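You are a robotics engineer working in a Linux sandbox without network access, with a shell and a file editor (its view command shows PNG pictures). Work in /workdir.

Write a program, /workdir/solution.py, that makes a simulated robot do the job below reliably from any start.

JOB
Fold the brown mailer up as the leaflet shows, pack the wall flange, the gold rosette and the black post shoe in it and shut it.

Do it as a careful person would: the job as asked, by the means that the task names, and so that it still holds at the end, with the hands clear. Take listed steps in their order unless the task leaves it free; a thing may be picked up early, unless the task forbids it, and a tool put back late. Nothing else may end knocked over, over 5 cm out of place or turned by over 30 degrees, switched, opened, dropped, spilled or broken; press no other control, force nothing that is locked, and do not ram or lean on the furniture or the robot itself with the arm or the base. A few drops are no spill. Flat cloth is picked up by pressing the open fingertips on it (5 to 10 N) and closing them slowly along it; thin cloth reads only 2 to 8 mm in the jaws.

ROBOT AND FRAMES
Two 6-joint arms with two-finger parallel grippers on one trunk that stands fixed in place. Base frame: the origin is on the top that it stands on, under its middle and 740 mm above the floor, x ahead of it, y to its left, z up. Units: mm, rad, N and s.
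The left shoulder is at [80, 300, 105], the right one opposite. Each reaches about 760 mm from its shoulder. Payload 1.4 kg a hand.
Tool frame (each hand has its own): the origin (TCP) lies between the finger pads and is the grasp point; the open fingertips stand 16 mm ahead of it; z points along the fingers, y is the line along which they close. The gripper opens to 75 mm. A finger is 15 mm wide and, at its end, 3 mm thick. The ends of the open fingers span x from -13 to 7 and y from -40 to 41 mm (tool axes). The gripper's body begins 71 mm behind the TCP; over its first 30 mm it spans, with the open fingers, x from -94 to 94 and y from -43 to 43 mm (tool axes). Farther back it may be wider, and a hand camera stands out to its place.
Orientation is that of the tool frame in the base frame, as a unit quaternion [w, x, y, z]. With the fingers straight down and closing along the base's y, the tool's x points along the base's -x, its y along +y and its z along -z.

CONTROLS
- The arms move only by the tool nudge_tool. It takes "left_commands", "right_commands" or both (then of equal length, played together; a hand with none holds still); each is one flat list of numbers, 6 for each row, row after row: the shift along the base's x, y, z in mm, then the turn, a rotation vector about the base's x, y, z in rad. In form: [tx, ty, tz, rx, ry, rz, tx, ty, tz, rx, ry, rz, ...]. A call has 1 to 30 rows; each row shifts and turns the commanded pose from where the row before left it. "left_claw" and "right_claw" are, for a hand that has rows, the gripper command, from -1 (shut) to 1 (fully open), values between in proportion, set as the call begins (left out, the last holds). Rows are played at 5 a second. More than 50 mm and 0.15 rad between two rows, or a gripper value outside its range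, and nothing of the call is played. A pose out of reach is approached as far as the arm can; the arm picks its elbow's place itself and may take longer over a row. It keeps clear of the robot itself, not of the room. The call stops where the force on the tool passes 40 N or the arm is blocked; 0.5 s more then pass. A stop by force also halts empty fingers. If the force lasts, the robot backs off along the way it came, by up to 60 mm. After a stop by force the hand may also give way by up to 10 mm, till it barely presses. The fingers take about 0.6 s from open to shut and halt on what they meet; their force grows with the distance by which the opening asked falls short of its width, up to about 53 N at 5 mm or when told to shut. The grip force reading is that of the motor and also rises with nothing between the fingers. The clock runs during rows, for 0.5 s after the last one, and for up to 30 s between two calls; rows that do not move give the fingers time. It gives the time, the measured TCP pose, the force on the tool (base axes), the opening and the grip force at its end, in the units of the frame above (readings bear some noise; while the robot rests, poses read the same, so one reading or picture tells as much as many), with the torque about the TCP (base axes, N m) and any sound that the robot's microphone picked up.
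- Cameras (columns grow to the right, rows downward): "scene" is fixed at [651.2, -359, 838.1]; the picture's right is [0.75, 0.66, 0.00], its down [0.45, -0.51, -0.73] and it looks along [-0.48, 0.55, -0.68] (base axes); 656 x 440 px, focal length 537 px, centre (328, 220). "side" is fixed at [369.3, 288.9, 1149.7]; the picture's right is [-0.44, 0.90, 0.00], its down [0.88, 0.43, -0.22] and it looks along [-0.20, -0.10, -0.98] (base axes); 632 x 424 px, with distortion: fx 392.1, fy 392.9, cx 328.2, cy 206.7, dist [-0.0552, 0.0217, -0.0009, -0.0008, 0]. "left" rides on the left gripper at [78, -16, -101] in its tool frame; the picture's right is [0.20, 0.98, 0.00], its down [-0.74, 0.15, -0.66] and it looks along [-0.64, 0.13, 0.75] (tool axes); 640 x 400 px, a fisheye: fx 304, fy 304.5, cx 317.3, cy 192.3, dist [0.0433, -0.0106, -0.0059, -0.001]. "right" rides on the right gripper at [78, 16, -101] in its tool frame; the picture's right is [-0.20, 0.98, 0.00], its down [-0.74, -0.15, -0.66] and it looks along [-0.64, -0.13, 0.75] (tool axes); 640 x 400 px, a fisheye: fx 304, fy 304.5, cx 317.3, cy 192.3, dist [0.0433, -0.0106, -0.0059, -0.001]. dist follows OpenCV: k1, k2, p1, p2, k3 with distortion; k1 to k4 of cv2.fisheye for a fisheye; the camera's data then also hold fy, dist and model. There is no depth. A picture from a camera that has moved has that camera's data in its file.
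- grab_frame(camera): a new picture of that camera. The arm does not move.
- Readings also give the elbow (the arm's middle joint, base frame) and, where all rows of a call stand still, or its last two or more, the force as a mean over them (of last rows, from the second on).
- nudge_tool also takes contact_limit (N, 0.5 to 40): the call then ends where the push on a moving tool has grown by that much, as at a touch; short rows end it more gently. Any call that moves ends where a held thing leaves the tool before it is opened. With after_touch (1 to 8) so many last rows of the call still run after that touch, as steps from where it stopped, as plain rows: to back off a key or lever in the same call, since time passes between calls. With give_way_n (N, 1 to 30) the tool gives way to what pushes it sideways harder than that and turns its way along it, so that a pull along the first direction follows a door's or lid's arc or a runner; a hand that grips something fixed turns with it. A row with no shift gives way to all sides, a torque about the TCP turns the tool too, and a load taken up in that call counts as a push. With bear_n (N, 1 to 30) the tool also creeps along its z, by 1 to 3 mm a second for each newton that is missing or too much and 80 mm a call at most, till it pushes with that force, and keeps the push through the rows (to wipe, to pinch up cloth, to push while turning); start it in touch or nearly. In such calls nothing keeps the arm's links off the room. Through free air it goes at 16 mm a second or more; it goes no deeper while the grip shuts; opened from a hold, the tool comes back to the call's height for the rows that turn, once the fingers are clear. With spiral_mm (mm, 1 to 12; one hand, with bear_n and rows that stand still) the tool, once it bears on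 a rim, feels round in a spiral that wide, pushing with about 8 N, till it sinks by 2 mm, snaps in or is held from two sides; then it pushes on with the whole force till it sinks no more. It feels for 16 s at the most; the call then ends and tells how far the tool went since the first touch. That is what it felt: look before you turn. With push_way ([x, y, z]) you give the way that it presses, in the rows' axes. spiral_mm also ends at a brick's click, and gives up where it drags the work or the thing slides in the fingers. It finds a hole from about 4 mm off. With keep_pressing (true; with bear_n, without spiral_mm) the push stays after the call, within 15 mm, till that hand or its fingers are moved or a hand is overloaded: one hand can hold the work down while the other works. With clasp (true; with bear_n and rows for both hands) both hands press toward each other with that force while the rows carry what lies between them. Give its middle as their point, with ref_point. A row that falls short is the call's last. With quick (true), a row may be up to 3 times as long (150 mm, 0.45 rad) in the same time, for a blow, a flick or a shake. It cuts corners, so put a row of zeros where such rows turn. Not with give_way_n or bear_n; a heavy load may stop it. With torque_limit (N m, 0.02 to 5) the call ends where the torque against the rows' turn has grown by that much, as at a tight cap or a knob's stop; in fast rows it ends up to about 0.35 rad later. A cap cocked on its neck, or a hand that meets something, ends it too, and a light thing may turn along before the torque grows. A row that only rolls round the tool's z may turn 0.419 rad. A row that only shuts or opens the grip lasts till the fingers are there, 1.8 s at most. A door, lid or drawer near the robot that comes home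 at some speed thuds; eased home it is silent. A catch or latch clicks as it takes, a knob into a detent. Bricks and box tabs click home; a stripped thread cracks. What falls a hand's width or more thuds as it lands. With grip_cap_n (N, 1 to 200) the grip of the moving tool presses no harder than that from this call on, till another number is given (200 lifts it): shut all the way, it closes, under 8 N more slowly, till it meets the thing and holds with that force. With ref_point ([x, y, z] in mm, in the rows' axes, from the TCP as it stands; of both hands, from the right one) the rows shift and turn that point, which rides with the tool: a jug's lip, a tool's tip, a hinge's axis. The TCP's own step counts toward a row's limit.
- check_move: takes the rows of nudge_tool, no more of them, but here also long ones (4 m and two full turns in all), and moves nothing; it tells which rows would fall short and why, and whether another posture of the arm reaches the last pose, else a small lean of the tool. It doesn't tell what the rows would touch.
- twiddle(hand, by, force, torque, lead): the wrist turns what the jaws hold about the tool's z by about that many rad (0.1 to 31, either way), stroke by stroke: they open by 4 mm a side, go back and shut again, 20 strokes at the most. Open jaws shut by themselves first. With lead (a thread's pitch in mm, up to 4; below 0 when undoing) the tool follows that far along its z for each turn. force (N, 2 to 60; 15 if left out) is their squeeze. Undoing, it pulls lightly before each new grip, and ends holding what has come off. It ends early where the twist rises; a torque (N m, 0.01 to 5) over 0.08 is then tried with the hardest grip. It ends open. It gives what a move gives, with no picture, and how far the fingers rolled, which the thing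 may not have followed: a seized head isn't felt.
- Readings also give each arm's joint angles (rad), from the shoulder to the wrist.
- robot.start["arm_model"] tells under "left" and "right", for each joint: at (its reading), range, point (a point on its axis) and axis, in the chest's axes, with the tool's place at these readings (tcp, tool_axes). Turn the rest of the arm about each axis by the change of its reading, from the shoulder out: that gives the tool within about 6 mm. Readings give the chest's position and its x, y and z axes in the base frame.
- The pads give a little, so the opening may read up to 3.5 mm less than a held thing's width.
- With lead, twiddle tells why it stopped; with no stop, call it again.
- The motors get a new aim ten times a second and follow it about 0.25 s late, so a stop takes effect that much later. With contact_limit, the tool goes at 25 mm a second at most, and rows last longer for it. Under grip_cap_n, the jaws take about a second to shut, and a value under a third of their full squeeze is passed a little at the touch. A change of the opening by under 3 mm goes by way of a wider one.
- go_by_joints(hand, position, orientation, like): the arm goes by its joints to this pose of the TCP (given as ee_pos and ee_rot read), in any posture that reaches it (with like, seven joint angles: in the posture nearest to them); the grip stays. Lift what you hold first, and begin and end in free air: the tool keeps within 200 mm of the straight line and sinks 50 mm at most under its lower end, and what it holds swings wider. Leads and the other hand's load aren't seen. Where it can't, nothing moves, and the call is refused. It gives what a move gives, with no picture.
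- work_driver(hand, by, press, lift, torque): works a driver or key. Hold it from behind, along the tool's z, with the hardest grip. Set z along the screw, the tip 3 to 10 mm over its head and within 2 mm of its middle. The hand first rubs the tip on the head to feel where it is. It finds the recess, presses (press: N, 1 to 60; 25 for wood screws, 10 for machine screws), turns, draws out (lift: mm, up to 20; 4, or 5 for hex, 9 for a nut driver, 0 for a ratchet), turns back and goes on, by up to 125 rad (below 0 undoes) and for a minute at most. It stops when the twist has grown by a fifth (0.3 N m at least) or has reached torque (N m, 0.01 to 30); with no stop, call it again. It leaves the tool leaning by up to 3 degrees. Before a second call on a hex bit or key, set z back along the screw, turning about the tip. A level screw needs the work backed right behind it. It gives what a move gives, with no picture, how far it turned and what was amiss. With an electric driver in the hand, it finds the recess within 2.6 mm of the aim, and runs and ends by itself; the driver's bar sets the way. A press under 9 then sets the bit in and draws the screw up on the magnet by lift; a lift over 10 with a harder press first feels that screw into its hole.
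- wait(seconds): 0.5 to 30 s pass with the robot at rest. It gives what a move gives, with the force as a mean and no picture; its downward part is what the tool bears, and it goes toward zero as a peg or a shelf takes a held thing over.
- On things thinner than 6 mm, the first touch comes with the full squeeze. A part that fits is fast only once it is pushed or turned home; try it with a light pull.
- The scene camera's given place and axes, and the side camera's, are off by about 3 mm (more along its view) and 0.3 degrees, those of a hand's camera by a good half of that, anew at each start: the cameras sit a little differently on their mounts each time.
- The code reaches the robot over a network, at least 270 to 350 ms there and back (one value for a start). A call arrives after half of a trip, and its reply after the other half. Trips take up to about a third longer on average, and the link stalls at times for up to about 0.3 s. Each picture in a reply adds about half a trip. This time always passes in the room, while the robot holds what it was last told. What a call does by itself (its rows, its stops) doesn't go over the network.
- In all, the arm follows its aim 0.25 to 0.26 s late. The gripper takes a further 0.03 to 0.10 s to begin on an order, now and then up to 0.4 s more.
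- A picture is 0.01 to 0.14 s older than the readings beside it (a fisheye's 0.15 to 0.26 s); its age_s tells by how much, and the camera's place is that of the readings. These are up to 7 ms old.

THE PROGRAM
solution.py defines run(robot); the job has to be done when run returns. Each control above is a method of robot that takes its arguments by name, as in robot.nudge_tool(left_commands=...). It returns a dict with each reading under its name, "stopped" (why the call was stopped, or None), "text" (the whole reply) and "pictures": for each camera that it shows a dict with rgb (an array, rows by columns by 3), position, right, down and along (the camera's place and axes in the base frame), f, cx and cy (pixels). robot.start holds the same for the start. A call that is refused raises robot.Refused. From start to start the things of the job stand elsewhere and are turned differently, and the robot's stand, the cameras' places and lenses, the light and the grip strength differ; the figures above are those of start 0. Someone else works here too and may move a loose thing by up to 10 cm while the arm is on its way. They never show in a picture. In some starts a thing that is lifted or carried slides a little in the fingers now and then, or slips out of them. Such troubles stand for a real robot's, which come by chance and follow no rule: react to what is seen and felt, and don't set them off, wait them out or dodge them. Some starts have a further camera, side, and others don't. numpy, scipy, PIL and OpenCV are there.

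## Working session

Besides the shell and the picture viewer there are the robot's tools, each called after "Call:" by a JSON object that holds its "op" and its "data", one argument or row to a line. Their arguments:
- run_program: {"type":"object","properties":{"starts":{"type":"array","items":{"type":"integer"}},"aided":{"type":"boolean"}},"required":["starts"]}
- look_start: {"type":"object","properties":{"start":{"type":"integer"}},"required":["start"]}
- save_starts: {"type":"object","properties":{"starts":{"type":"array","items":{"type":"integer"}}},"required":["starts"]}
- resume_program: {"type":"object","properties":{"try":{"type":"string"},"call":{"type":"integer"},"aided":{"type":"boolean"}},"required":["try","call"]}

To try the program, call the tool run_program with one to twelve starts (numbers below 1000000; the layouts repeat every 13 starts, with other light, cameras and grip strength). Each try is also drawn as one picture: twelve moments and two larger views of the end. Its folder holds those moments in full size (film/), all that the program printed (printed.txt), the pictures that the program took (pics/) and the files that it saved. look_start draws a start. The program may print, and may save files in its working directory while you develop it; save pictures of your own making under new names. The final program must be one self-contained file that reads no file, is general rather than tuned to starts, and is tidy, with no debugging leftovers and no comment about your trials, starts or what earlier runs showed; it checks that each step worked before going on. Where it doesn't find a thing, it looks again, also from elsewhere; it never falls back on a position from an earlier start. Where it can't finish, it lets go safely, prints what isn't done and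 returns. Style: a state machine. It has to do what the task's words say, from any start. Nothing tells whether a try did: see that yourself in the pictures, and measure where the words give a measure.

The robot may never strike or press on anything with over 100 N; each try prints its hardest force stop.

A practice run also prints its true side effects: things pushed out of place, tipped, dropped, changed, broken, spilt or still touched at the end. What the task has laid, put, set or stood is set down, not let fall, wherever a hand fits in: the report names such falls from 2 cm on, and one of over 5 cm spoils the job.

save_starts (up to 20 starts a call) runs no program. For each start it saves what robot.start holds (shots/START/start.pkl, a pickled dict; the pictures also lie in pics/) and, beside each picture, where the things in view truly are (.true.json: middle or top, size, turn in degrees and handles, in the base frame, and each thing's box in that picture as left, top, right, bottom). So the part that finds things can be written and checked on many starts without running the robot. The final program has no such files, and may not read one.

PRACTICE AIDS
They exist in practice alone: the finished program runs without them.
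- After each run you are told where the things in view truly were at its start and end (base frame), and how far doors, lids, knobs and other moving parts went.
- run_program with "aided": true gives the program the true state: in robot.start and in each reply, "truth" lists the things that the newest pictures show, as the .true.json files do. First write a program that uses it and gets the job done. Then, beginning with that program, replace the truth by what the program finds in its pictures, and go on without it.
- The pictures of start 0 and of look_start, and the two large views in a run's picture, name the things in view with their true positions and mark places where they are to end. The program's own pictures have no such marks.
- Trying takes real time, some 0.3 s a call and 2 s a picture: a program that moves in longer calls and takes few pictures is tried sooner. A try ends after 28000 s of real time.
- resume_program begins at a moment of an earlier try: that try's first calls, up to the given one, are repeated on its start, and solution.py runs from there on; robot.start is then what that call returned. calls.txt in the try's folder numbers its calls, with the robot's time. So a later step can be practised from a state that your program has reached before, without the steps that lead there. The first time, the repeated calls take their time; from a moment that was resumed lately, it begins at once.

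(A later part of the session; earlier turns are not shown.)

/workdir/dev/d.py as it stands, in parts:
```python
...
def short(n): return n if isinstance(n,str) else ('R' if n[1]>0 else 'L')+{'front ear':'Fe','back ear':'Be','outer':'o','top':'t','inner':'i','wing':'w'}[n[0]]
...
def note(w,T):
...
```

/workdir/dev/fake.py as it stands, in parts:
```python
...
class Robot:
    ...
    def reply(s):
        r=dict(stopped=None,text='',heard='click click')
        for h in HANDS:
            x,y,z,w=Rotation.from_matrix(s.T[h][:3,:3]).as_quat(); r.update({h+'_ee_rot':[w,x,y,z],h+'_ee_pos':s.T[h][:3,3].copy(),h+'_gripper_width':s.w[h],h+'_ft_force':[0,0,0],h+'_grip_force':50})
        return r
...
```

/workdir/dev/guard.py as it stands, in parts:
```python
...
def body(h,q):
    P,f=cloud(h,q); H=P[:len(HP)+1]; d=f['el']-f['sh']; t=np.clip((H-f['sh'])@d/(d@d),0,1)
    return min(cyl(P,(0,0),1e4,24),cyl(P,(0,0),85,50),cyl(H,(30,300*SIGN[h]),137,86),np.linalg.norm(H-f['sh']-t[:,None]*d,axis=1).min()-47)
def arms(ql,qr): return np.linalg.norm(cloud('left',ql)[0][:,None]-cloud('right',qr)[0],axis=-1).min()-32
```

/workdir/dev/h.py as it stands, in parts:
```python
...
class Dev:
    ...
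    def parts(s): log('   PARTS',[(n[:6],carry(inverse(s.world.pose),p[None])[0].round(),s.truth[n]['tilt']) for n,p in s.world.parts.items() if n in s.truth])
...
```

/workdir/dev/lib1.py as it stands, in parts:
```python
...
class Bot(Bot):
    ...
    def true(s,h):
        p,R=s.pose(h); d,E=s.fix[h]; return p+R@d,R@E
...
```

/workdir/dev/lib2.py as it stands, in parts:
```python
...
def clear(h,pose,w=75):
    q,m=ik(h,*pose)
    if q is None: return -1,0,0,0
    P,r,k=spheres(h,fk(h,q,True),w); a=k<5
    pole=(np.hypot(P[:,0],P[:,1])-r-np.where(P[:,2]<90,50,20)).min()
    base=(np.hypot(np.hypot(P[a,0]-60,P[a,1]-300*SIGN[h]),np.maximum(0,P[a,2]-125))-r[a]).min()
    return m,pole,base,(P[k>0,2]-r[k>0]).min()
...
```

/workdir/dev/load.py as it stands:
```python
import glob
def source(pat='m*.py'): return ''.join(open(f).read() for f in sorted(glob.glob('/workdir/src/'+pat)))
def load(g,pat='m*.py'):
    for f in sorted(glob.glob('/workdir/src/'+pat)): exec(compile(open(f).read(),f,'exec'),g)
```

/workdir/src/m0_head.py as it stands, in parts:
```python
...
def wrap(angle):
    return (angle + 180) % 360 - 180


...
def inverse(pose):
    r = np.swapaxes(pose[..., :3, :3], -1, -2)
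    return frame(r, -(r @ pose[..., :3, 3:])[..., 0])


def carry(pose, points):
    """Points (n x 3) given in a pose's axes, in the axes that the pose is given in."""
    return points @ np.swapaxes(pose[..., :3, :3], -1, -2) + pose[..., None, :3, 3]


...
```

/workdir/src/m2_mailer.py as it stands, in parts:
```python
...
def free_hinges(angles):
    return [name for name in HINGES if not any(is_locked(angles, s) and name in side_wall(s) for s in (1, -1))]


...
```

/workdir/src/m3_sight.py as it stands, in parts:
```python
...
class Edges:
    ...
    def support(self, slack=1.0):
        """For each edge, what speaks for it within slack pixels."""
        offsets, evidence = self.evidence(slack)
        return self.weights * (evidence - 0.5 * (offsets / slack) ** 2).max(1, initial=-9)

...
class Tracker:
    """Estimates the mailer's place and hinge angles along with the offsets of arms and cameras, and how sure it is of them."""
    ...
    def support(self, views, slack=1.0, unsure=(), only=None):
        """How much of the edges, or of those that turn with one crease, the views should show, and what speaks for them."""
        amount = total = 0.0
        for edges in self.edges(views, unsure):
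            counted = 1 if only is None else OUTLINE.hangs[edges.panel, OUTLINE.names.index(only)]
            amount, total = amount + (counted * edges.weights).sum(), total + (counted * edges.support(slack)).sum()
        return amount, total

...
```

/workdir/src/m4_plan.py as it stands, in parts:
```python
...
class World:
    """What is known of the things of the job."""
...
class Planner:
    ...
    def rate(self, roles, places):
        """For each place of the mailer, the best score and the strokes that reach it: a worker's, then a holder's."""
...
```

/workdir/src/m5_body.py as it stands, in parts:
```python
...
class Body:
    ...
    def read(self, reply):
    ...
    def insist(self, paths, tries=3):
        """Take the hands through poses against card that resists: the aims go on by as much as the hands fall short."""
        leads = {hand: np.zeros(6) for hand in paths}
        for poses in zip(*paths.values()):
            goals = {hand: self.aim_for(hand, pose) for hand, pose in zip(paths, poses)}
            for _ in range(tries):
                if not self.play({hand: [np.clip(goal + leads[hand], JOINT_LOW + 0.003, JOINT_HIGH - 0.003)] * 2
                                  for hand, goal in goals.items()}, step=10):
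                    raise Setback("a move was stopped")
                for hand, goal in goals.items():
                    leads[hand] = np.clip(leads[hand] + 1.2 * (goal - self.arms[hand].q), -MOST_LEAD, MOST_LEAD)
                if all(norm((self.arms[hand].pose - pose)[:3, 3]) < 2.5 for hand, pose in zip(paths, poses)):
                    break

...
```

```bash
cd /workdir; cat dev/h.py dev/fake.py dev/ed.py lg.sh last.sh
```

```text
"""dev harness: truth-based looks, logging"""
import sys,os,pickle,glob,time,traceback
sys.path.insert(0,'/workdir/dev')
from load import load
load(globals())
np.set_printoptions(precision=1,suppress=True,linewidth=200)
LOG=open('log.txt','w')
def log(*a): print(*a,file=LOG,flush=True)
NAMES={'front wall':'front','back wall':'back','lid':'lid','tuck flap':'tuck'}
for w,s in (('left',-1),('right',1)):
    for a,b in (('front ear','front ear'),('back ear','back ear'),('outer wall','outer'),('wall top','top'),('inner wall','inner'),('lid wing','wing')): NAMES[w+' '+a]=(b,s)
def short(n): return n if isinstance(n,str) else ('R' if n[1]>0 else 'L')+{'front ear':'Fe','back ear':'Be','outer':'o','top':'t','inner':'i','wing':'w'}[n[0]]
def fmt(a,seen=None): return ' '.join(f"{short(n)}={v:.0f}{'' if seen is None or n in seen else '?'}" for n,v in a.items() if abs(v)>1)
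class Spy:
    def __init__(s,r): s.r=r; s.n=0; s.start=dict(r.start); s.Refused=r.Refused; s.shots=[]; s.tag=''; s.last=r.start
    def __getattr__(s,n):
        def f(**k):
            r=getattr(s.r,n)(**k); s.n+=1; s.text=r['text']
            if 'left_ee_pos' in r: s.last=r
            if n=='nudge_tool':
                ex={a:str(b)[:200] for a,b in r.items() if b and('out of reach' in a or a=='stopped' or 'sound' in a or 'heard' in a)}
                c=s.job.body.clicks; s.job.body.read(r); s.job.body.clicks=c; log(s.n,*[s.job.tips(h) for h in HANDS if h+'_commands' in k],ex or '')
            if n=='grab_frame':
                c=k['camera']; p=r['pictures'][c]
                pickle.dump(dict(cam=c,tag=s.tag,pic=p,truth=r.get('truth'),read={a:b for a,b in s.last.items() if a not in('pictures','truth','text')}),open(f'p{s.n:03d}.pkl','wb'))
                cv2.imwrite(f's{s.n:03d}_{c}_{s.tag}.png',p['rgb'][:,:,::-1])
            return r
        return f
class Dev:
    def __init__(s,robot):
        s.robot=Spy(robot); s.robot.job=s; s.world=World(); s.truth={}; s.busy={}
        s.start=int(os.getcwd().split('start')[-1].split('_')[0]); resumed='arm_model' not in robot.start
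        if 'left_ee_pos' not in s.robot.start: s.robot.start=s.robot.wait(seconds=.5)
        s.body=Body(s.robot,s.world); s.planner=s.body.planner
        for h,x in pickle.load(open(f'/workdir/dev/cal{s.start}.pkl','rb')).items(): s.body.arms[h].offsets=x
        s.note(robot.start.get('truth') or []); s.world.free_x=(-190,700)
        for f in glob.glob(f'/workdir/shots/{s.start}/pics/*.true.json'):
            import json
            for t in json.load(open(f))['things']:
                if t['name']=='leaflet' and t['centre'][0]>0: s.world.free_x=(-400,436)
                if t['name'] in PARTS and t['name'] not in s.world.parts: s.world.parts[t['name']]=vec(*t['centre'][:2],15)
                if t['name']=='gold rosette': s.world.board=on_table([*t['centre'][:2],t['yaw']])
    def tips(s,h):
        a=s.body.arms[h]; B=np.eye(4) if s.world.place is None else s.world.pose; P=inverse(B)@a.pose; t=carry(P,np.array([[0,a.opening/2,0],[0,-a.opening/2,0]]))
        f=lambda v,d=0:','.join(f'{x:.{d}f}' for x in v)
        return f"{h[0].upper()} ({f(t[0,:2])},{t[0,2]:.1f})({f(t[1,:2])},{t[1,2]:.1f}) up({f(-P[:3,2],2)}) F({f(B[:3,:3].T@a.force)}) w{a.opening:.1f} g{s.body.reply.get(h+'_grip_force',0):.0f}"
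    def note(s,T):
        seen=set()
        for t in T:
            s.truth[t['name']]=t; n=NAMES.get(t['name'].replace('brown mailer ',''))
            if n: s.world.angles[n]=t['now']; seen.add(n)
            if n and kind(n)=='back ear' and s.truth.get('brown mailer',{}).get('tilt',0)<2 and 'back' not in seen and s.world.place is not None:
                a=n[1]*-1*np.array(t['axis'])@s.world.pose[:3,:3]; s.world.angles['back']=np.degrees(np.arctan2(a[2],a[1])); seen.add('back')
            if n in('tuck',('wing',1),('wing',-1)) and 'lid' not in seen and s.world.place is not None and n!='tuck':
                a=n[1]*-1*np.array(t['axis'])@s.world.pose[:3,:3]; s.world.angles['lid']=np.degrees(np.arctan2(a[2],a[1]))%360-s.world.angles['back']; seen.add('lid')
            if t['name'] in PARTS: s.world.parts[t['name']]=vec(*t['centre'][:2],t['foot_top_z'][0])
            if t['name']=='brown mailer': s.world.place=vec(*t['centre'][:2],t['yaw']); seen.add('base')
        return seen
    def look(s,tag='',cams=('side','scene'),keep=False):
        s.robot.tag=tag; seen=set(); old=(None if s.world.place is None else s.world.place.copy(),dict(s.world.angles))
        for c in cams: seen|=s.note(s.robot.grab_frame(camera=c)['truth'])
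        A={n:v for n,v in s.world.angles.items() if not(is_locked(s.world.angles,1) and is_locked(s.world.angles,-1)) or kind(n) in('front','back','lid','tuck','wing')}
        log('   STATE',s.robot.n,tag,s.world.place,'tilt',s.truth['brown mailer']['tilt'],'' if 'base' in seen else 'OLD',fmt(A,seen))
        if keep: s.world.place=old[0]; s.world.angles.update(old[1])
    def peek(s,h): s.look('p',s.peeks or (h,),keep=True)
    peeks=None
    def confirm(s,h): s.look('c',(h,))
    def choose(s,roles,tag=''):
        t=time.time(); sc,ch=s.planner.rate(roles,s.world.place[None])
        if ch[0] is None: raise Setback(('no way',tag,[max(w.merit for w in r) for r in roles]))
        log('   WAY',tag,sc.round(1),desc(ch[0]),f'{time.time()-t:.1f}s')
        return ch[0]
    def parts(s): log('   PARTS',[(n[:6],carry(inverse(s.world.pose),p[None])[0].round(),s.truth[n]['tilt']) for n,p in s.world.parts.items() if n in s.truth])
    def err(s,h,pose):
        e=s.body.arms[h].pose; log('   err',h,s.world.pose[:3,:3].T@(e[:3,3]-pose[:3,3]),s.world.pose[:3,:3].T@np.degrees(rotvec(e[:3,:3]@pose[:3,:3].T)))
def guarded(f):
    def run(robot):
        j=Dev(robot)
        try: f(j)
        except Exception as e:
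            log('STOP',repr(e),[(os.path.basename(x.filename),x.lineno) for x in traceback.extract_tb(e.__traceback__)]); j.look('stop')
    return run

def desc(ch): return ' | '.join(f'{w.hand} m{w.merit:.0f} '+' '.join(short(v) if k=='name' else f'{k}={v:.0f}' for k,v in w.how.items() if k=='name' or np.isscalar(v) and k not in('opening','approach','thickness','span','part'))+f' {w.poses[1][:3,3].round()}' for w in ch)
def arrange(j,make):
    w,p=j.world,j.planner
    for n in range(5):
        t=time.time(); v,st,ch,legs=p.choose(make(w),n<3)
        if st is None: raise Setback('no way')
        if not legs: break
        log('   MOVE',st.name,'to',legs[-1][1][-1],round(v,1),f'{time.time()-t:.0f}s')
        for way,path in legs:
            log('   leg',way.hand,way.how.get('name'),len(path),path[0],path[-1]); attempt(j,lambda j,way:slide(j,way,path),way); j.look('moved',(way.hand,'side'))
            d=w.place-path[-1]
            if norm(vec(d[0],d[1],2*wrap(d[2])))>25: break
    for h in HANDS:
        if h!=ch[-1].hand: j.body.park(h)
    log('   WAY',st.name,round(v,1),desc(ch),f'{time.time()-t:.0f}s'); return st,ch
def attempt(j,f,*a):
    j.busy={}
    try: f(j,*a)
    except Setback as e:
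        log('   SETBACK',e,j.robot.text[:170] if 'reach' in str(e) else ''); w=list(j.busy.values())[-1]; j.planner.shunned.append((w.hand,j.world.pose@w.poses[-1])); j.bad=getattr(j,'bad',0)+1
        if j.bad>4: raise GiveUp('setbacks')
        for h in list(j.busy)[::-1]:
            j.body.grip({h:max(30,j.body.arms[h].opening+10)}); j.body.play({h:[j.body.arms[h].aim+j.body.aim_for(h,backed(j.body.arms[h].pose,45))-j.body.arms[h].q]})
def advance(j,make,until=None,n=30):
    names=[]
    for k in range(n):
        S=make(j.world)
        if not S or S[0].name==until: break
        names.append(str(sorted(x.name for x in S))+str(len(S)))
        if names[-5:].count(names[-1])>4 or abs(j.truth["brown mailer"]["tilt"])>8: raise GiveUp("no progress")
        st,ch=arrange(j,make); attempt(j,st.run,*ch); j.look('f',[x.hand for x in ch]+['side','scene'])
def goto(j,target):
    w,p=j.world,j.planner; target=vec(*target)
    for k in range(2):
        d=w.place-target; d[2]=wrap(d[2])
        if np.abs(d*(1,1,2)).max()<10: return
        F=Floor(p,sliding_holds(w)); D=F.grid-target; D[...,2]=wrap(D[...,2]); D=norm(D*(1,.6,2)); c=np.unravel_index((D+.05*F.effort).argmin(),F.effort.shape)
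        if D[c]>25: raise GiveUp(('no path',F.grid[c]))
        legs=F.legs(c) or [(j.choose([sliding_holds(w)])[0],w.place[None].copy())]
        legs[-1]=(legs[-1][0],np.vstack([legs[-1][1],target]))
        for way,path in legs:
            log('   leg',way.hand,way.how.get('name'),len(path),path[0],path[-1]); attempt(j,lambda j,way:slide(j,way,path),way); j.look('moved',(way.hand,'side'))
def do(j,step):
    ch=j.choose(step.roles,step.name)
    for h in HANDS:
        if h not in [c.hand for c in ch]: j.body.park(h)
    attempt(j,step.run,*ch); j.look('f',[x.hand for x in ch]+['side','scene'])

def tray(w):
    w.angles.update({'front':87,'back':84}); w.angles.update({(p,s):90 for p in ('outer','top','inner','front ear','back ear') for s in (1,-1)})
"""offline run of the state machine on a perfect kinematic robot"""
from d import *
import d
START=pickle.load(open('/workdir/shots/0/start.pkl','rb'))
class Robot:
    class Refused(Exception): pass
    def __init__(s):
        s.start=START; s.T={}; s.w={h:75. for h in HANDS}; s.n=0; s.t=0
        for h in HANDS:
            w,x,y,z=START[h+'_ee_rot']; s.T[h]=frame(Rotation.from_quat([x,y,z,w]).as_matrix(),START[h+'_ee_pos'])
    def reply(s):
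        r=dict(stopped=None,text='',heard='click click')
        for h in HANDS:
            x,y,z,w=Rotation.from_matrix(s.T[h][:3,:3]).as_quat(); r.update({h+'_ee_rot':[w,x,y,z],h+'_ee_pos':s.T[h][:3,3].copy(),h+'_gripper_width':s.w[h],h+'_ft_force':[0,0,0],h+'_grip_force':50})
        return r
    def wait(s,seconds): s.n+=1; s.t+=seconds+.4; return s.reply()
    def check_move(s,**k): s.n+=1; s.t+=.4; return s.reply()
    def nudge_tool(s,**k):
        s.n+=1; f=sys._getframe(); L={}
        while f: L.setdefault(f.f_code.co_name,f.f_locals); f=f.f_back
        for h in HANDS:
            if h+'_commands' in k:
                R=np.reshape(k[h+'_commands'],(-1,6)); assert len(R)<=30 and norm(R[:,:3]).max()<50 and norm(R[:,3:]).max()<.15
                for r in R: s.T[h]=frame(Rotation.from_rotvec(r[3:]).as_matrix()@s.T[h][:3,:3],s.T[h][:3,3]+r[:3])
            if h+'_claw' in k:
                s.w[h]=(k[h+'_claw']+1)*37.5
                if s.w[h]<1: s.w[h]=L['prise']['span'] if 'prise' in L else L['pinch']['thickness']-.7 if 'pinch' in L else PARTS[L['pick_up']['name']].width-1 if 'pick_up' in L else 2.3
        s.t+=.9+.2*len(R); return s.reply()
class FakeEyes(Eyes):
    def view(s,name): s.body.robot.t+=.6; v=View.__new__(View); v.camera=s.cameras[name]; v.q=v.camera.arm and v.camera.arm.q; return v
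    def survey(s,with_hands):
        s.tracker=Tracker(s.world,list(s.cameras.values())); s.world.place=TRUE.place+DP
        for h in HANDS: s.body.park(h)
    def look(s,hands,ranges):
        if not s.view_of(hands[0],s.mailer_points()): print('[no vantage]',end='')
    def confirm(s,h): pass
    def confirm_part(s,h,n): pass
    def find_parts(s,names): s.world.parts.update({n:TRUE.parts[n] for n in names})
    def sees_packed(s,h,n): return True
d.Eyes=FakeEyes; d.MOST_SETBACKS=0
class J(Job):
    def advance(s):
        old=s.state; super().advance()
        if s.state!=old: print('|',end=' '); pickle.dump((s.world,s.state,s.packed),open(f'/tmp/fk_{s.lay}_{s.state.name}.pkl','wb'))
    def attempt(s,run,ways,sweep=()):
        h=ways[0].how; p=s.body.planner; w=s.world
        if isinstance(run,partial): P=run.args[0][-1]; print(f"{ways[0].hand[0]}>({P[0]:.0f},{P[1]:.0f},{wrap(P[2]):.0f})",end=' ',flush=True)
        else: print(f"{run.__name__.replace('fold_','')[:6]}{short(h['name']) if 'name' in h else ''}:{''.join(x.hand[0] for x in ways)}{p.rate([[x] for x in ways],w.place[None])[0][0]:.0f}",end=' ',flush=True)
        super().attempt(run,ways,sweep)
def go(lay,dp=(0,0,0),stop=None):
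    global TRUE,DP
    TRUE=shot(lay)[0]; DP=vec(*dp)
    for k in range(3):
        if len(TRUE.parts)<3: TRUE.parts.update(shot(lay+13)[0].parts)
    r=Robot(); j=J(r); j.lay=lay; t=time.time(); print(lay,TRUE.place,end=' ')
    if os.environ.get('FROM'):
        j.advance(); w,j.state,j.packed=pickle.load(open(f"/tmp/fk_{lay}_{os.environ['FROM']}.pkl",'rb')); j.world.__dict__.update(w.__dict__)
    stop=stop or os.environ.get('TO')
    if stop:
        while j.state!=State[stop] and j.setbacks<1: j.advance()
    else: j.run()
    print(f'   calls {r.n} sim {r.t:.0f}s cpu {time.time()-t:.0f}s',flush=True); return j
if __name__=='__main__':
    for a in sys.argv[1:]: go(int(a))
import os; os.chdir('/workdir')
def sub(f,a,b,n=1):
    s=open(f).read(); assert s.count(a)>=1,(f,a); assert n==0 or s.count(a)==n,(f,a,s.count(a)); open(f,'w').write(s.replace(a,b))
def cut(f,a,b,new):
    s=open(f).read(); i=s.index(a); j=s.index(b,i) if b else len(s); open(f,'w').write(s[:i]+new+s[j:])
H,M1,M2,M3,P,M4,M5,EY,M6,M7=['src/'+x for x in('m0_head.py','m1_arm.py','m2_mailer.py','m3_sight.py','m3b_parts.py','m4_plan.py','m5_body.py','m5_eyes.py','m6_ops.py','m7_job.py')]
W=${W:-170} /workdir/last.sh | sed -E 's/ [A-Za-z]+=[-0-9]+\?//g; s/ up\(([^)]*)\)/ u(\1)/; s/0\.([0-9][0-9])/.\1/g'; date
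#!/bin/bash
# usage: last.sh [cols scale glob]
d=$(ls -d /workdir/runs/* | tail -1); echo $d
sed -E "s, R\[[^]]*\] F\[[^]]*\] w75 $,," $d/log.txt > /tmp/l.txt; cut -c1-${W:-260} /tmp/l.txt | sed -e 's/the force on the tool changed by as much.*/touch/' | grep -E "${G:-.}"
[ -n "$1" ] && python3 /workdir/mont.py /workdir/v/a.png $1 $2 $d/s${3:-??_*}.png
```

```bash
cd /workdir; head -5 runs/075*/calls.txt; tail -2 runs/075*/calls.txt; ls runs/075*| head -30 | tr '\n' ' '
cat > dev/h3.py <<'EOF'
"""dev harness for the whole program: logging, estimate against truth, pickles for resuming"""
import sys,traceback,os
os.environ['OMP_NUM_THREADS']='1'; os.environ['OPENBLAS_NUM_THREADS']='1'
sys.path.insert(0,'/workdir/dev')
from d import *
import d
cv2.setNumThreads(1)
LOG=open('log.txt','w'); T0=time.time()
def log(*a): print(*a,file=LOG,flush=True)
d.print=lambda *a:log('!!',S.n,*a)
class Stop(BaseException): pass
def tips(j,h):
    a=j.body.arms[h]; B=np.eye(4) if j.world.place is None else j.world.pose; P=inverse(B)@a.pose; t=carry(P,np.array([[0,a.opening/2,0],[0,-a.opening/2,0]]))
    f=lambda v,d=0:','.join(f'{x:.{d}f}' for x in v)
    return f"{h[0].upper()} ({f(t[0,:2])},{t[0,2]:.1f})({f(t[1,:2])},{t[1,2]:.1f}) u({f(-P[:3,2],2).replace('0.','.')}) F({f(B[:3,:3].T@a.force)}) w{a.opening:.1f} g{j.body.reply.get(h+'_grip_force',0):.0f}"
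def desc(ch): return ' | '.join(f'{w.hand} m{w.merit:.0f} '+' '.join(short(v) if k=='name' else f'{k}={v:.0f}' for k,v in w.how.items() if k=='name' or np.isscalar(v) and k not in('opening','approach','thickness','span','part'))+f' {w.poses[1][:3,3].round()}' for w in ch)
def callers():
    f=sys._getframe(); N=[]
    while f:
        if '/src/' in f.f_code.co_filename and 'm5_body' not in f.f_code.co_filename or f.f_code.co_name in('travel','park'): N.append(f.f_code.co_name)
        f=f.f_back
    return '<'.join(N[:2])
class Spy:
    def __init__(s,r): s.r=r; s.n=0; s.start=dict(r.start); s.Refused=r.Refused; s.last=r.start; s.true=World(); s.seen=set(); s.tilt=0; s.job=None; s.tt={}; s.take(r.start)
    def take(s,r):
        T=r.get('truth') or []; s.seen|=note(s.true,T)
        for t in T:
            s.tt[t['name']]=t
            if t['name']=='brown mailer': s.tilt=t['tilt']
    def __getattr__(s,n):
        def f(**k):
            if time.time()-T0>s.limit: raise Stop('wall time')
            r=getattr(s.r,n)(**k); s.n+=1; s.text=r['text']
            if 'left_ee_pos' in r: s.last=r
            if n=='nudge_tool':
                s.seen=set()
                ex={a:str(b)[:110] for a,b in r.items() if b and('out of reach' in a or a=='stopped' or 'sound' in a or 'heard' in a)}
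                b=s.job.body; c=b.clicks; b.read(r); b.clicks=c; log('  .',s.n,callers(),*[tips(s.job,h) for h in HANDS if h+'_commands' in k],ex or '')
            if n=='check_move' and 'fall short' in r['text']: log('  .',s.n,r['text'][:300])
            if n=='grab_frame':
                c=k['camera']; p=r['pictures'][c]; s.take(r)
                pickle.dump(dict(cam=c,tag=callers(),pic=p,truth=r.get('truth'),read={a:b for a,b in s.last.items() if a not in('pictures','truth','text')}),open(f'p{s.n:03d}.pkl','wb'))
            return r
        return f
def state(j,tag):
    w,t=j.world,S.true
    if w.place is None: return
    free=free_hinges(w.angles); A=[]
    for n in HINGES:
        a=w.angles[n]
        if n in S.seen and abs(a-t.angles[n])>4 and (n in free or abs(a-t.angles[n])>12): A.append(f'{short(n)}={a:.0f}/{t.angles[n]:.0f}!')
        elif abs(a)>3 and n in free: A.append(f'{short(n)}={a:.0f}'+('' if n in S.seen else '?'))
    e='' if 'base' not in S.seen else 'err %.0f,%.0f,%.1f'%(*(w.place-t.place)[:2],wrap(w.place[2]-t.place[2]))
    log(f"  = {S.n} t{S.last['time_s']:.0f} {tag} ({w.place[0]:.0f},{w.place[1]:.0f},{wrap(w.place[2]):.0f})",e,f'TILT {S.tilt}' if abs(S.tilt)>2 else '',*A)
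def wrapm(cls,name,after):
    old=getattr(cls,name)
    def f(s,*a,**k):
        r=old(s,*a,**k); after(s,r,*a,**k); return r
    setattr(cls,name,f)
def _upd(s,views,ranges,places=None,old=Tracker.update):
    before=list(ranges); t=time.process_time(); snap=(s.state,s.covariance.copy(),dict(ranges),S.n)
    ok=old(s,views,ranges,places); am,tot=s.support(views,1.5)
    log('  u',S.n,''.join(v.camera.name[:2] for v in views),'ok' if ok else 'FAIL','search' if places is not None else '',f'{tot:.0f}/{am:.0f}',[short(n) for n in before] or '','left',[short(n) for n in ranges] or '',f'{time.process_time()-t:.1f}s')
    pickle.dump(snap,open(f'u{S.n:03d}{"s" if places is not None else ""}.pkl','wb'))
    return ok
Tracker.update=_upd
def _fp(views,name,spots,old=d.find_part):
    spot,fit=old(views,name,spots); t=S.true.parts.get(name)
    log('  p',S.n,''.join(v.camera.name[:2] for v in views),name,spot,f'{fit:.2f}','' if t is None else f'err {spot-t}'); return spot,fit
d.find_part=_fp
wrapm(Eyes,'look',lambda s,r,*a:state(S.job,'look'))
wrapm(Eyes,'survey',lambda s,r,**k:(state(S.job,'survey'),log('  cal',*[f'{np.degrees(a.offsets[:6])} {a.offsets[6:]}' for a in s.body.arms.values()])))
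class J(Job):
    def advance(s):
        r=s.body.robot; s.body.robot=None; rep=s.body.reply; s.body.reply={k:v for k,v in rep.items() if k not in('pictures',)}; s.undo=[]
        pickle.dump(s,open(f'j{S.n:03d}.pkl','wb')); s.body.robot=r
        if s.state!=getattr(s,'old',None): log('##',S.n,s.state.name,f"t{S.last['time_s']:.0f} wall{time.time()-T0:.0f} cpu{time.process_time():.0f}"); s.old=s.state
        if s.state.name==S.until: raise Stop('until')
        if abs(S.tilt)>25: raise Stop('tipped')
        super().advance()
    def attempt(s,run,ways,sweep=()):
        if isinstance(run,partial): P=run.args[0][-1]; log('>',S.n,'slide',ways[0].hand,short(ways[0].how.get('name','wall')),f'({P[0]:.0f},{P[1]:.0f},{wrap(P[2]):.0f})')
        else: log('>',S.n,run.__name__,f'{s.body.planner.rate([[x] for x in ways],s.world.place[None])[0][0]:.0f}',desc(ways))
        super().attempt(run,ways,sweep)
def main(robot,limit=1500,until=None,setbacks=14,resume=None,hook=None):
    global S
    S=Spy(robot); S.limit=limit; S.until=until; d.MOST_SETBACKS=setbacks
    start=int(os.getcwd().split('start')[-1].split('_')[0])
    if 'arm_model' in robot.start: j=J(S)
    else:
        f=resume[start]; f=glob.glob(f'/workdir/runs/{f[0]:03d}_*')[0]+f'/j{f[1]:03d}.pkl'; j=pickle.load(open(f,'rb')); j.body.robot=S; S.n=resume[start][1]; S.last=j.body.reply; j.old=None; j.setbacks=0; j.visits.clear()
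    S.job=j
    try:
        if hook: hook(j)
        j.run()
    except Stop as e: log('STOP',e)
    except Exception as e: log('CRASH',traceback.format_exc()[-1500:])
    log('END',S.n,j.state.name,f"t{S.last['time_s']:.0f} wall{time.time()-T0:.0f} cpu{time.process_time():.0f} setbacks {j.setbacks}")
EOF
cat > solution.py <<'EOF'
import sys; sys.path.insert(0,'/workdir/dev')
import h3
def run(robot): h3.main(robot,limit=780,setbacks=4)
EOF
cat > L <<'EOF'
#!/bin/bash
# usage: L run [from to]  (overview, or all lines in a range of calls)
d=$(ls -d /workdir/runs/$(printf %03d $((10#$1)))_*); echo "--- $d"
if [ -n "$2" ]; then awk -v a=$2 -v b=${3:-9999} '{n=$2+0; if (n>=a && n<=b) print}' $d/log.txt | cut -c1-${W:-190}
else grep -vE '^  (\.|u .* ok|p )' $d/log.txt | cut -c1-${W:-170}; fi
EOF
chmod +x L; cd /tmp && python3 -c "
import sys; sys.path.insert(0,'/workdir/dev'); import h3"; free -m
```

```text
==> runs/075_start0/calls.txt <==
1 0.3 s grab_frame
2 1.0 s grab_frame
3 6.8 s nudge_tool
4 8.1 s wait
5 8.6 s grab_frame

==> runs/075_start12/calls.txt <==
1 0.3 s grab_frame
2 0.9 s grab_frame
3 7.4 s nudge_tool
4 8.8 s wait
5 9.2 s grab_frame

==> runs/075_start3/calls.txt <==
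1 0.3 s grab_frame
2 0.8 s grab_frame
3 6.2 s nudge_tool
4 7.6 s wait
5 7.9 s grab_frame

==> runs/075_start8/calls.txt <==
1 0.2 s grab_frame
2 0.7 s grab_frame
3 6.6 s nudge_tool
4 7.9 s wait
5 8.2 s grab_frame
runs/075_start0: cal.pkl calls.txt film film.png log.txt p001.pkl p002.pkl p005.pkl p008.pkl p011.pkl p014.pkl p017.pkl p021.pkl p024.pkl p027.pkl p030.pkl p033.pkl p037.pkl p040.pkl pics printed.txt solution.py  runs/075_start12: cal.pkl calls.txt film film.png log.txt                total        used        free      shared  buff/cache   available
Mem:            3984         371        3571          13         269        3613
Swap:              0           0           0
tail: option used in invalid context -- 2
```

Call:
{"op": "run_program", "data": {
  "starts": [12,0,7,2,11],
  "aided": true
}}

```text
start 12: the program ran to its end; ended at 805 s after 357 calls; force stops 0; side effects: none; picture: runs/076_start12/film.png
truly, at the start (base frame, mm): brown mailer middle [132.0, -75.0, 2.0], turned -97.0 degrees; wall flange middle [171.0, -455.0, 24.0], turned -122.0 degrees; brown mailer inside top [136.0, -76.0, 3.0], turned -97.0 degrees; gold rosette middle [243.0, -500.0, 24.0], turned -122.0 degrees; black post shoe middle [315.0, -545.0, 23.0], turned -122.0 degrees; order board middle [243.0, -500.0, 8.0], turned -122.0 degrees; brown mailer left lid wing middle [326.0, 16.0, 2.0], turned to 0.0 degrees (shut 90.0, open 0.0); brown mailer left inner wall middle [157.0, 134.0, 2.0], turned to 0.0 degrees (shut 90.0, open 0.0); brown mailer left back ear middle [236.0, 33.0, 2.0], turned to 0.0 degrees (shut 90.0, open 0.0); brown mailer left wall top middle [152.0, 96.0, 2.0], turned to 0.0 degrees (shut 90.0, open 0.0);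 brown mailer left outer wall middle [148.0, 58.0, 2.0], turned to -0.0 degrees (shut 90.0, open 0.0); brown mailer right inner wall middle [108.0, -285.0, 2.0], turned to 0.0 degrees (shut 90.0, open 0.0); brown mailer right wall top middle [112.0, -247.0, 2.0], turned to 0.0 degrees (shut 90.0, open 0.0); brown mailer lid middle [314.0, -97.0, 2.0], turned to -0.0 degrees (shut 90.0, open 0.0); brown mailer tuck flap middle [400.0, -107.0, 2.0], turned to -0.0 degrees (shut 90.0, open 0.0); leaflet middle [540.0, -106.0, 133.0], turned -89.0 degrees
truly, at the end (base frame, mm): brown mailer middle [222.0, -9.0, 2.0], turned -90.0 degrees; wall flange middle [171.0, -455.0, 24.0], turned -122.0 degrees; brown mailer inside top [226.0, -9.0, 3.0], turned -90.0 degrees; gold rosette middle [243.0, -500.0, 24.0], turned -122.0 degrees; black post shoe middle [315.0, -545.0, 23.0], turned -122.0 degrees; brown mailer right inner wall middle [224.0, -220.0, 2.0], turned to 0.2 degrees (shut 90.0, open 0.0); brown mailer right wall top middle [224.0, -181.0, 2.0], turned to -0.3 degrees (shut 90.0, open 0.0); brown mailer right outer wall middle [224.0, -143.0, 2.0], turned to 0.0 degrees (shut 90.0, open 0.0); brown mailer right front ear middle [157.0, -128.0, 35.0], turned to -21.6 degrees (shut 90.0, open 0.0); brown mailer right back ear middle [287.0, -103.0, 43.0], turned to 89.0 degrees (shut 90.0, open 0.0); brown mailer right lid wing middle [370.0, -121.0, 89.0], turned to 0.9 degrees (shut 90.0, open 0.0); brown mailer front wall middle [165.0, -9.0, 37.0], turned to 88.8 degrees (shut 90.0, open 0.0); brown mailer back wall middle [305.0, -8.0, 26.0], turned to 44.1 degrees (shut 90.0, open 0.0); brown mailer lid middle [369.0, -7.0, 89.0], turned to 0.1 degrees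 (shut 90.0, open 0.0); order board middle [243.0, -500.0, 8.0], turned -122.0 degrees; brown mailer left inner wall middle [221.0, 202.0, 2.0], turned to -0.0 degrees (shut 90.0, open 0.0)
truly, parts that move: brown mailer left lid wing turns from 90 (shut) to 0 (open) degrees: 0 at the start, 0 to 0.8 on the way, 0.7 at the end; brown mailer left inner wall turns from 90 (shut) to 0 (open) degrees: 0 at the start, 0 to 0 on the way, -0 at the end; brown mailer left back ear turns from 90 (shut) to 0 (open) degrees: 0 at the start, 0 to 152.3 on the way, 89 at the end; brown mailer left wall top turns from 90 (shut) to 0 (open) degrees: 0 at the start, 0 to 0 on the way, 0 at the end; brown mailer left outer wall turns from 90 (shut) to 0 (open) degrees: -0 at the start, -0.1 to 0.5 on the way, 0.2 at the end; brown mailer right inner wall turns from 90 (shut) to 0 (open) degrees: 0 at the start, -0.1 to 0.3 on the way, 0.2 at the end; brown mailer right wall top turns from 90 (shut) to 0 (open) degrees: 0 at the start, -0.3 to 0.3 on the way, -0.3 at the end; brown mailer lid turns from 90 (shut) to 0 (open) degrees: -0 at the start, -0 to 0.5 on the way, 0.1 at the end

start 0: the program ran to its end; ended at 768 s after 329 calls; force stops 0; side effects: none; picture: runs/076_start0/film.png
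truly, at the start (base frame, mm): brown mailer middle [130.0, 130.0, 2.0], turned 99.0 degrees; wall flange middle [129.0, 461.0, 24.0], turned 5.0 degrees; brown mailer inside top [126.0, 130.0, 3.0], turned 99.0 degrees; gold rosette middle [122.0, 546.0, 24.0], turned 5.0 degrees; black post shoe middle [115.0, 631.0, 23.0], turned 5.0 degrees; brown mailer right front ear middle [200.0, 264.0, 2.0], turned to -0.0 degrees (shut 90.0, open 0.0); brown mailer front wall middle [221.0, 145.0, 2.0], turned to 0.0 degrees (shut 90.0, open 0.0); brown mailer right outer wall middle [108.0, 262.0, 2.0], turned to -0.0 degrees (shut 90.0, open 0.0); brown mailer right wall top middle [102.0, 301.0, 2.0], turned to 0.0 degrees (shut 90.0, open 0.0); brown mailer right inner wall middle [96.0, 339.0, 2.0], turned to 0.0 degrees (shut 90.0, open 0.0); brown mailer left front ear middle [239.0, 27.0, 2.0], turned to -0.0 degrees (shut 90.0, open 0.0); brown mailer left inner wall middle [165.0, -78.0, 2.0], turned to 0.0 degrees (shut 90.0, open 0.0); brown mailer left wall top middle [159.0, -40.0, 2.0], turned to 0.0 degrees (shut 90.0, open 0.0); order board middle [122.0, 546.0, 8.0], turned 5.0 degrees; brown mailer right back ear middle [21.0, 234.0, 2.0], turned to 0.0 degrees (shut 90.0, open 0.0); brown mailer left outer wall middle [152.0, -2.0, 2.0], turned to -0.0 degrees (shut 90.0, open 0.0)
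truly, at the end (base frame, mm): brown mailer middle [133.0, -1.0, 2.0], turned -96.0 degrees; wall flange middle [129.0, 461.0, 24.0], turned 5.0 degrees; brown mailer inside top [137.0, -1.0, 3.0], turned -96.0 degrees; gold rosette middle [122.0, 546.0, 24.0], turned 5.0 degrees; black post shoe middle [115.0, 631.0, 23.0], turned 5.0 degrees; brown mailer left back ear middle [233.0, 85.0, 27.0], turned to 89.7 degrees (shut 90.0, open 0.0); brown mailer back wall middle [225.0, -10.0, 2.0], turned to -0.3 degrees (shut 90.0, open 0.0); brown mailer left lid wing middle [326.0, 94.0, 2.0], turned to 0.5 degrees (shut 90.0, open 0.0); brown mailer left outer wall middle [147.0, 133.0, 2.0], turned to -0.0 degrees (shut 90.0, open 0.0); brown mailer left wall top middle [151.0, 171.0, 2.0], turned to 0.0 degrees (shut 90.0, open 0.0); brown mailer lid middle [315.0, -19.0, 2.0], turned to 0.1 degrees (shut 90.0, open 0.0); brown mailer left front ear middle [82.0, 124.0, 35.0], turned to -13.8 degrees (shut 90.0, open 0.0); brown mailer left inner wall middle [154.0, 209.0, 2.0], turned to 0.0 degrees (shut 90.0, open 0.0); brown mailer front wall middle [76.0, 5.0, 37.0], turned to 88.3 degrees (shut 90.0, open 0.0); brown mailer right back ear middle [214.0, -105.0, 27.0], turned to 89.1 degrees (shut 90.0, open 0.0); brown mailer tuck flap middle [401.0, -27.0, 1.0], turned to -0.0 degrees (shut 90.0, open 0.0)
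truly, parts that move: brown mailer right front ear turns from 90 (shut) to 0 (open) degrees: -0 at the start, -45.6 to -0 on the way, -20.5 at the end; brown mailer front wall turns from 90 (shut) to 0 (open) degrees: 0 at the start, 0 to 153 on the way, 88.3 at the end; brown mailer right outer wall turns from 90 (shut) to 0 (open) degrees: -0 at the start, -0 to 0.7 on the way, 0 at the end; brown mailer right wall top turns from 90 (shut) to 0 (open) degrees: 0 at the start, 0 to 0 on the way, 0 at the end; brown mailer right inner wall turns from 90 (shut) to 0 (open) degrees: 0 at the start, 0 to 0 on the way, -0 at the end; brown mailer left front ear turns from 90 (shut) to 0 (open) degrees: -0 at the start, -45.6 to -0 on the way, -13.8 at the end; brown mailer left inner wall turns from 90 (shut) to 0 (open) degrees: 0 at the start, 0 to 0 on the way, 0 at the end; brown mailer left wall top turns from 90 (shut) to 0 (open) degrees: 0 at the start, 0 to 0.1 on the way, 0 at the end

start 7: the program ran to its end; ended at 828 s after 366 calls; force stops 0; side effects: fittings box left side is still touched; picture: runs/076_start7/film.png
truly, at the start (base frame, mm): brown mailer middle [115.0, -113.0, 2.0], turned -91.0 degrees; wall flange middle [179.0, -419.0, 24.0], turned -167.0 degrees; brown mailer inside top [119.0, -113.0, 3.0], turned -91.0 degrees; gold rosette middle [199.0, -502.0, 24.0], turned -167.0 degrees; black post shoe middle [218.0, -584.0, 23.0], turned -167.0 degrees; brown mailer right lid wing middle [295.0, -230.0, 2.0], turned to 0.0 degrees (shut 90.0, open 0.0); brown mailer tuck flap middle [384.0, -118.0, 2.0], turned to -0.0 degrees (shut 90.0, open 0.0); leaflet middle [532.0, -117.0, 133.0], turned -90.0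 degrees; brown mailer right back ear middle [203.0, -235.0, 2.0], turned to 0.0 degrees (shut 90.0, open 0.0); brown mailer lid middle [297.0, -116.0, 2.0], turned to -0.0 degrees (shut 90.0, open 0.0); brown mailer back wall middle [207.0, -114.0, 2.0], turned to -0.0 degrees (shut 90.0, open 0.0); order board middle [199.0, -502.0, 8.0], turned -167.0 degrees; brown mailer right wall top middle [111.0, -285.0, 2.0], turned to 0.0 degrees (shut 90.0, open 0.0); brown mailer right inner wall middle [111.0, -324.0, 2.0], turned to 0.0 degrees (shut 90.0, open 0.0); brown mailer right outer wall middle [112.0, -247.0, 2.0], turned to -0.0 degrees (shut 90.0, open 0.0); brown mailer left lid wing middle [299.0, -3.0, 2.0], turned to 0.0 degrees (shut 90.0, open 0.0)
truly, at the end (base frame, mm): brown mailer middle [223.0, -8.0, 2.0], turned -90.0 degrees; brown mailer inside top [227.0, -8.0, 3.0], turned -90.0 degrees; gold rosette middle [199.0, -502.0, 24.0], turned -167.0 degrees; black post shoe middle [218.0, -584.0, 23.0], turned -167.0 degrees; brown mailer left wall top middle [223.0, 165.0, 2.0], turned to 0.3 degrees (shut 90.0, open 0.0); brown mailer left inner wall middle [223.0, 203.0, 2.0], turned to -0.3 degrees (shut 90.0, open 0.0); brown mailer left outer wall middle [223.0, 126.0, 2.0], turned to -0.0 degrees (shut 90.0, open 0.0); brown mailer right front ear middle [150.0, -127.0, 32.0], turned to -16.8 degrees (shut 90.0, open 0.0); brown mailer left front ear middle [149.0, 111.0, 32.0], turned to -16.2 degrees (shut 90.0, open 0.0); brown mailer left back ear middle [288.0, 88.0, 43.0], turned to 88.9 degrees (shut 90.0, open 0.0); brown mailer right outer wall middle [224.0, -142.0, 2.0], turned to 0.0 degrees (shut 90.0, open 0.0); brown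 mailer right wall top middle [224.0, -181.0, 2.0], turned to 0.1 degrees (shut 90.0, open 0.0); brown mailer right inner wall middle [224.0, -219.0, 2.0], turned to 0.1 degrees (shut 90.0, open 0.0); brown mailer right back ear middle [288.0, -103.0, 43.0], turned to 89.3 degrees (shut 90.0, open 0.0); brown mailer front wall middle [156.0, -8.0, 35.0], turned to 71.7 degrees (shut 90.0, open 0.0); brown mailer left lid wing middle [373.0, 106.0, 86.0], turned to 0.9 degrees (shut 90.0, open 0.0)
truly, parts that move: brown mailer right lid wing turns from 90 (shut) to 0 (open) degrees: 0 at the start, 0 to 0.9 on the way, 0.8 at the end; brown mailer tuck flap turns from 90 (shut) to 0 (open) degrees: -0 at the start, -0 to -0 on the way, -0 at the end; brown mailer right back ear turns from 90 (shut) to 0 (open) degrees: 0 at the start, 0 to 152.4 on the way, 89.3 at the end; brown mailer lid turns from 90 (shut) to 0 (open) degrees: -0 at the start, -0.1 to 0.9 on the way, -0 at the end; brown mailer back wall turns from 90 (shut) to 0 (open) degrees: -0 at the start, -0.8 to 90.4 on the way, 42.3 at the end; brown mailer right wall top turns from 90 (shut) to 0 (open) degrees: 0 at the start, 0 to 0.1 on the way, 0.1 at the end; brown mailer right inner wall turns from 90 (shut) to 0 (open) degrees: 0 at the start, 0 to 0.1 on the way, 0.1 at the end; brown mailer right outer wall turns from 90 (shut) to 0 (open) degrees: -0 at the start, -0.1 to 0.5 on the way, 0 at the end

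start 2: the program ran to its end; ended at 782 s after 346 calls; force stops 1, the hardest at 40 N; side effects: none; picture: runs/076_start2/film.png
truly, at the start (base frame, mm): brown mailer middle [150.0, 129.0, 2.0], turned 65.0 degrees; wall flange middle [201.0, 671.0, 24.0], turned 158.0 degrees; brown mailer inside top [146.0, 130.0, 3.0], turned 65.0 degrees; gold rosette middle [169.0, 593.0, 24.0], turned 158.0 degrees; black post shoe middle [137.0, 514.0, 23.0], turned 158.0 degrees; brown mailer right front ear middle [282.0, 200.0, 2.0], turned to -0.0 degrees (shut 90.0, open 0.0); brown mailer right inner wall middle [238.0, 321.0, 2.0], turned to 0.0 degrees (shut 90.0, open 0.0); brown mailer right wall top middle [222.0, 286.0, 2.0], turned to 0.0 degrees (shut 90.0, open 0.0); brown mailer right outer wall middle [206.0, 250.0, 2.0], turned to -0.0 degrees (shut 90.0, open 0.0); brown mailer front wall middle [233.0, 90.0, 2.0], turned to 0.0 degrees (shut 90.0, open 0.0); brown mailer right back ear middle [117.0, 276.0, 2.0], turned to 0.0 degrees (shut 90.0, open 0.0); brown mailer left front ear middle [182.0, -18.0, 2.0], turned to -0.0 degrees (shut 90.0, open 0.0); brown mailer back wall middle [66.0, 167.0, 2.0], turned to -0.0 degrees (shut 90.0, open 0.0); brown mailer right lid wing middle [31.0, 307.0, 2.0], turned to 0.0 degrees (shut 90.0, open 0.0); order board middle [169.0, 593.0, 8.0], turned 158.0 degrees; brown mailer left inner wall middle [62.0, -63.0, 2.0], turned to 0.0 degrees (shut 90.0, open 0.0)
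truly, at the end (base frame, mm): brown mailer middle [218.0, -13.0, 2.0], turned -89.0 degrees; wall flange middle [201.0, 671.0, 24.0], turned 158.0 degrees; brown mailer inside top [222.0, -13.0, 3.0], turned -89.0 degrees; gold rosette middle [169.0, 593.0, 24.0], turned 158.0 degrees; black post shoe middle [137.0, 514.0, 23.0], turned 158.0 degrees; brown mailer right front ear middle [153.0, -132.0, 35.0], turned to -20.2 degrees (shut 90.0, open 0.0); brown mailer right outer wall middle [219.0, -147.0, 2.0], turned to 0.2 degrees (shut 90.0, open 0.0); brown mailer front wall middle [160.0, -14.0, 37.0], turned to 88.8 degrees (shut 90.0, open 0.0); brown mailer right wall top middle [220.0, -186.0, 2.0], turned to -0.0 degrees (shut 90.0, open 0.0); brown mailer right back ear middle [282.0, -107.0, 43.0], turned to 89.5 degrees (shut 90.0, open 0.0); brown mailer right inner wall middle [220.0, -224.0, 2.0], turned to -0.0 degrees (shut 90.0, open 0.0); brown mailer back wall middle [299.0, -12.0, 27.0], turned to 44.5 degrees (shut 90.0, open 0.0); brown mailer right lid wing middle [365.0, -124.0, 90.0], turned to 0.7 degrees (shut 90.0, open 0.0); brown mailer left front ear middle [148.0, 104.0, 35.0], turned to -25.0 degrees (shut 90.0, open 0.0); brown mailer lid middle [364.0, -11.0, 90.0], turned to 0.1 degrees (shut 90.0, open 0.0); brown mailer left back ear middle [280.0, 83.0, 43.0], turned to 88.8 degrees (shut 90.0, open 0.0)
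truly, parts that move: brown mailer right front ear turns from 90 (shut) to 0 (open) degrees: -0 at the start, -50.6 to -0 on the way, -20.2 at the end; brown mailer right inner wall turns from 90 (shut) to 0 (open) degrees: 0 at the start, 0 to 0 on the way, -0 at the end; brown mailer right wall top turns from 90 (shut) to 0 (open) degrees: 0 at the start, 0 to 0 on the way, -0 at the end; brown mailer right outer wall turns from 90 (shut) to 0 (open) degrees: -0 at the start, -2.3 to 2.2 on the way, 0.2 at the end; brown mailer front wall turns from 90 (shut) to 0 (open) degrees: 0 at the start, 0 to 153.5 on the way, 88.8 at the end; brown mailer right back ear turns from 90 (shut) to 0 (open) degrees: 0 at the start, 0 to 152.6 on the way, 89.5 at the end; brown mailer left front ear turns from 90 (shut) to 0 (open) degrees: -0 at the start, -48.3 to -0 on the way, -25 at the end; brown mailer back wall turns from 90 (shut) to 0 (open) degrees: -0 at the start, -1.1 to 92.4 on the way, 44.5 at the end

start 11: the program ran to its end; ended at 832 s after 385 calls; force stops 0; side effects: none; picture: runs/076_start11/film.png
truly, at the start (base frame, mm): brown mailer middle [140.0, 79.0, 2.0], turned -74.0 degrees; wall flange middle [344.0, -350.0, 24.0], turned 25.0 degrees; brown mailer inside top [144.0, 80.0, 3.0], turned -74.0 degrees; gold rosette middle [307.0, -273.0, 24.0], turned 25.0 degrees; black post shoe middle [271.0, -196.0, 23.0], turned 25.0 degrees; order board middle [307.0, -273.0, 8.0], turned 25.0 degrees; brown mailer left lid wing middle [283.0, 239.0, 2.0], turned to 0.0 degrees (shut 90.0, open 0.0); brown mailer tuck flap middle [398.0, 155.0, 2.0], turned to -0.0 degrees (shut 90.0, open 0.0); leaflet middle [540.0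, 131.0, 133.0], turned -89.0 degrees; brown mailer lid middle [315.0, 130.0, 2.0], turned to -0.0 degrees (shut 90.0, open 0.0); brown mailer left back ear middle [193.0, 220.0, 2.0], turned to 0.0 degrees (shut 90.0, open 0.0); brown mailer back wall middle [228.0, 105.0, 2.0], turned to -0.0 degrees (shut 90.0, open 0.0); brown mailer right inner wall middle [199.0, -123.0, 2.0], turned to 0.0 degrees (shut 90.0, open 0.0); brown mailer right lid wing middle [347.0, 21.0, 2.0], turned to 0.0 degrees (shut 90.0, open 0.0); brown mailer right wall top middle [188.0, -87.0, 2.0], turned to 0.0 degrees (shut 90.0, open 0.0); brown mailer left outer wall middle [102.0, 208.0, 2.0], turned to -0.0 degrees (shut 90.0, open 0.0)
truly, at the end (base frame, mm): brown mailer middle [176.0, 17.0, 2.0], turned -102.0 degrees; wall flange middle [344.0, -350.0, 24.0], turned 25.0 degrees; brown mailer inside top [180.0, 16.0, 3.0], turned -102.0 degrees; gold rosette middle [307.0, -273.0, 24.0], turned 25.0 degrees; black post shoe middle [271.0, -196.0, 23.0], turned 25.0 degrees; brown mailer left inner wall middle [219.0, 223.0, 2.0], turned to 0.2 degrees (shut 90.0, open 0.0); brown mailer left wall top middle [211.0, 186.0, 2.0], turned to -0.2 degrees (shut 90.0, open 0.0); brown mailer left outer wall middle [203.0, 148.0, 2.0], turned to 0.0 degrees (shut 90.0, open 0.0); brown mailer left front ear middle [135.0, 146.0, 36.0], turned to -21.2 degrees (shut 90.0, open 0.0); brown mailer left back ear middle [260.0, 97.0, 43.0], turned to 89.2 degrees (shut 90.0, open 0.0); brown mailer left lid wing middle [348.0, 97.0, 83.0], turned to 0.3 degrees (shut 90.0, open 0.0); order board middle [307.0, -273.0, 8.0], turned 25.0 degrees; brown mailer front wall middle [120.0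, 28.0, 37.0], turned to 89.1 degrees (shut 90.0, open 0.0); brown mailer back wall middle [258.0, 0.0, 25.0], turned to 40.6 degrees (shut 90.0, open 0.0); brown mailer lid middle [325.0, -14.0, 83.0], turned to -0.1 degrees (shut 90.0, open 0.0); brown mailer tuck flap middle [390.0, -27.0, 140.0], turned to 0.1 degrees (shut 90.0, open 0.0)
truly, parts that move: brown mailer left lid wing turns from 90 (shut) to 0 (open) degrees: 0 at the start, 0 to 0.4 on the way, 0.3 at the end; brown mailer tuck flap turns from 90 (shut) to 0 (open) degrees: -0 at the start, -0 to 0.1 on the way, 0.1 at the end; brown mailer lid turns from 90 (shut) to 0 (open) degrees: -0 at the start, -0.1 to 0.6 on the way, -0.1 at the end; brown mailer left back ear turns from 90 (shut) to 0 (open) degrees: 0 at the start, 0 to 152.1 on the way, 89.2 at the end; brown mailer back wall turns from 90 (shut) to 0 (open) degrees: -0 at the start, -0.7 to 87.7 on the way, 40.6 at the end; brown mailer right inner wall turns from 90 (shut) to 0 (open) degrees: 0 at the start, -0.1 to 0 on the way, 0 at the end; brown mailer right lid wing turns from 90 (shut) to 0 (open) degrees: 0 at the start, 0 to 1.8 on the way, 1 at the end; brown mailer right wall top turns from 90 (shut) to 0 (open) degrees: 0 at the start, -0.1 to 0 on the way, 0 at the end
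```

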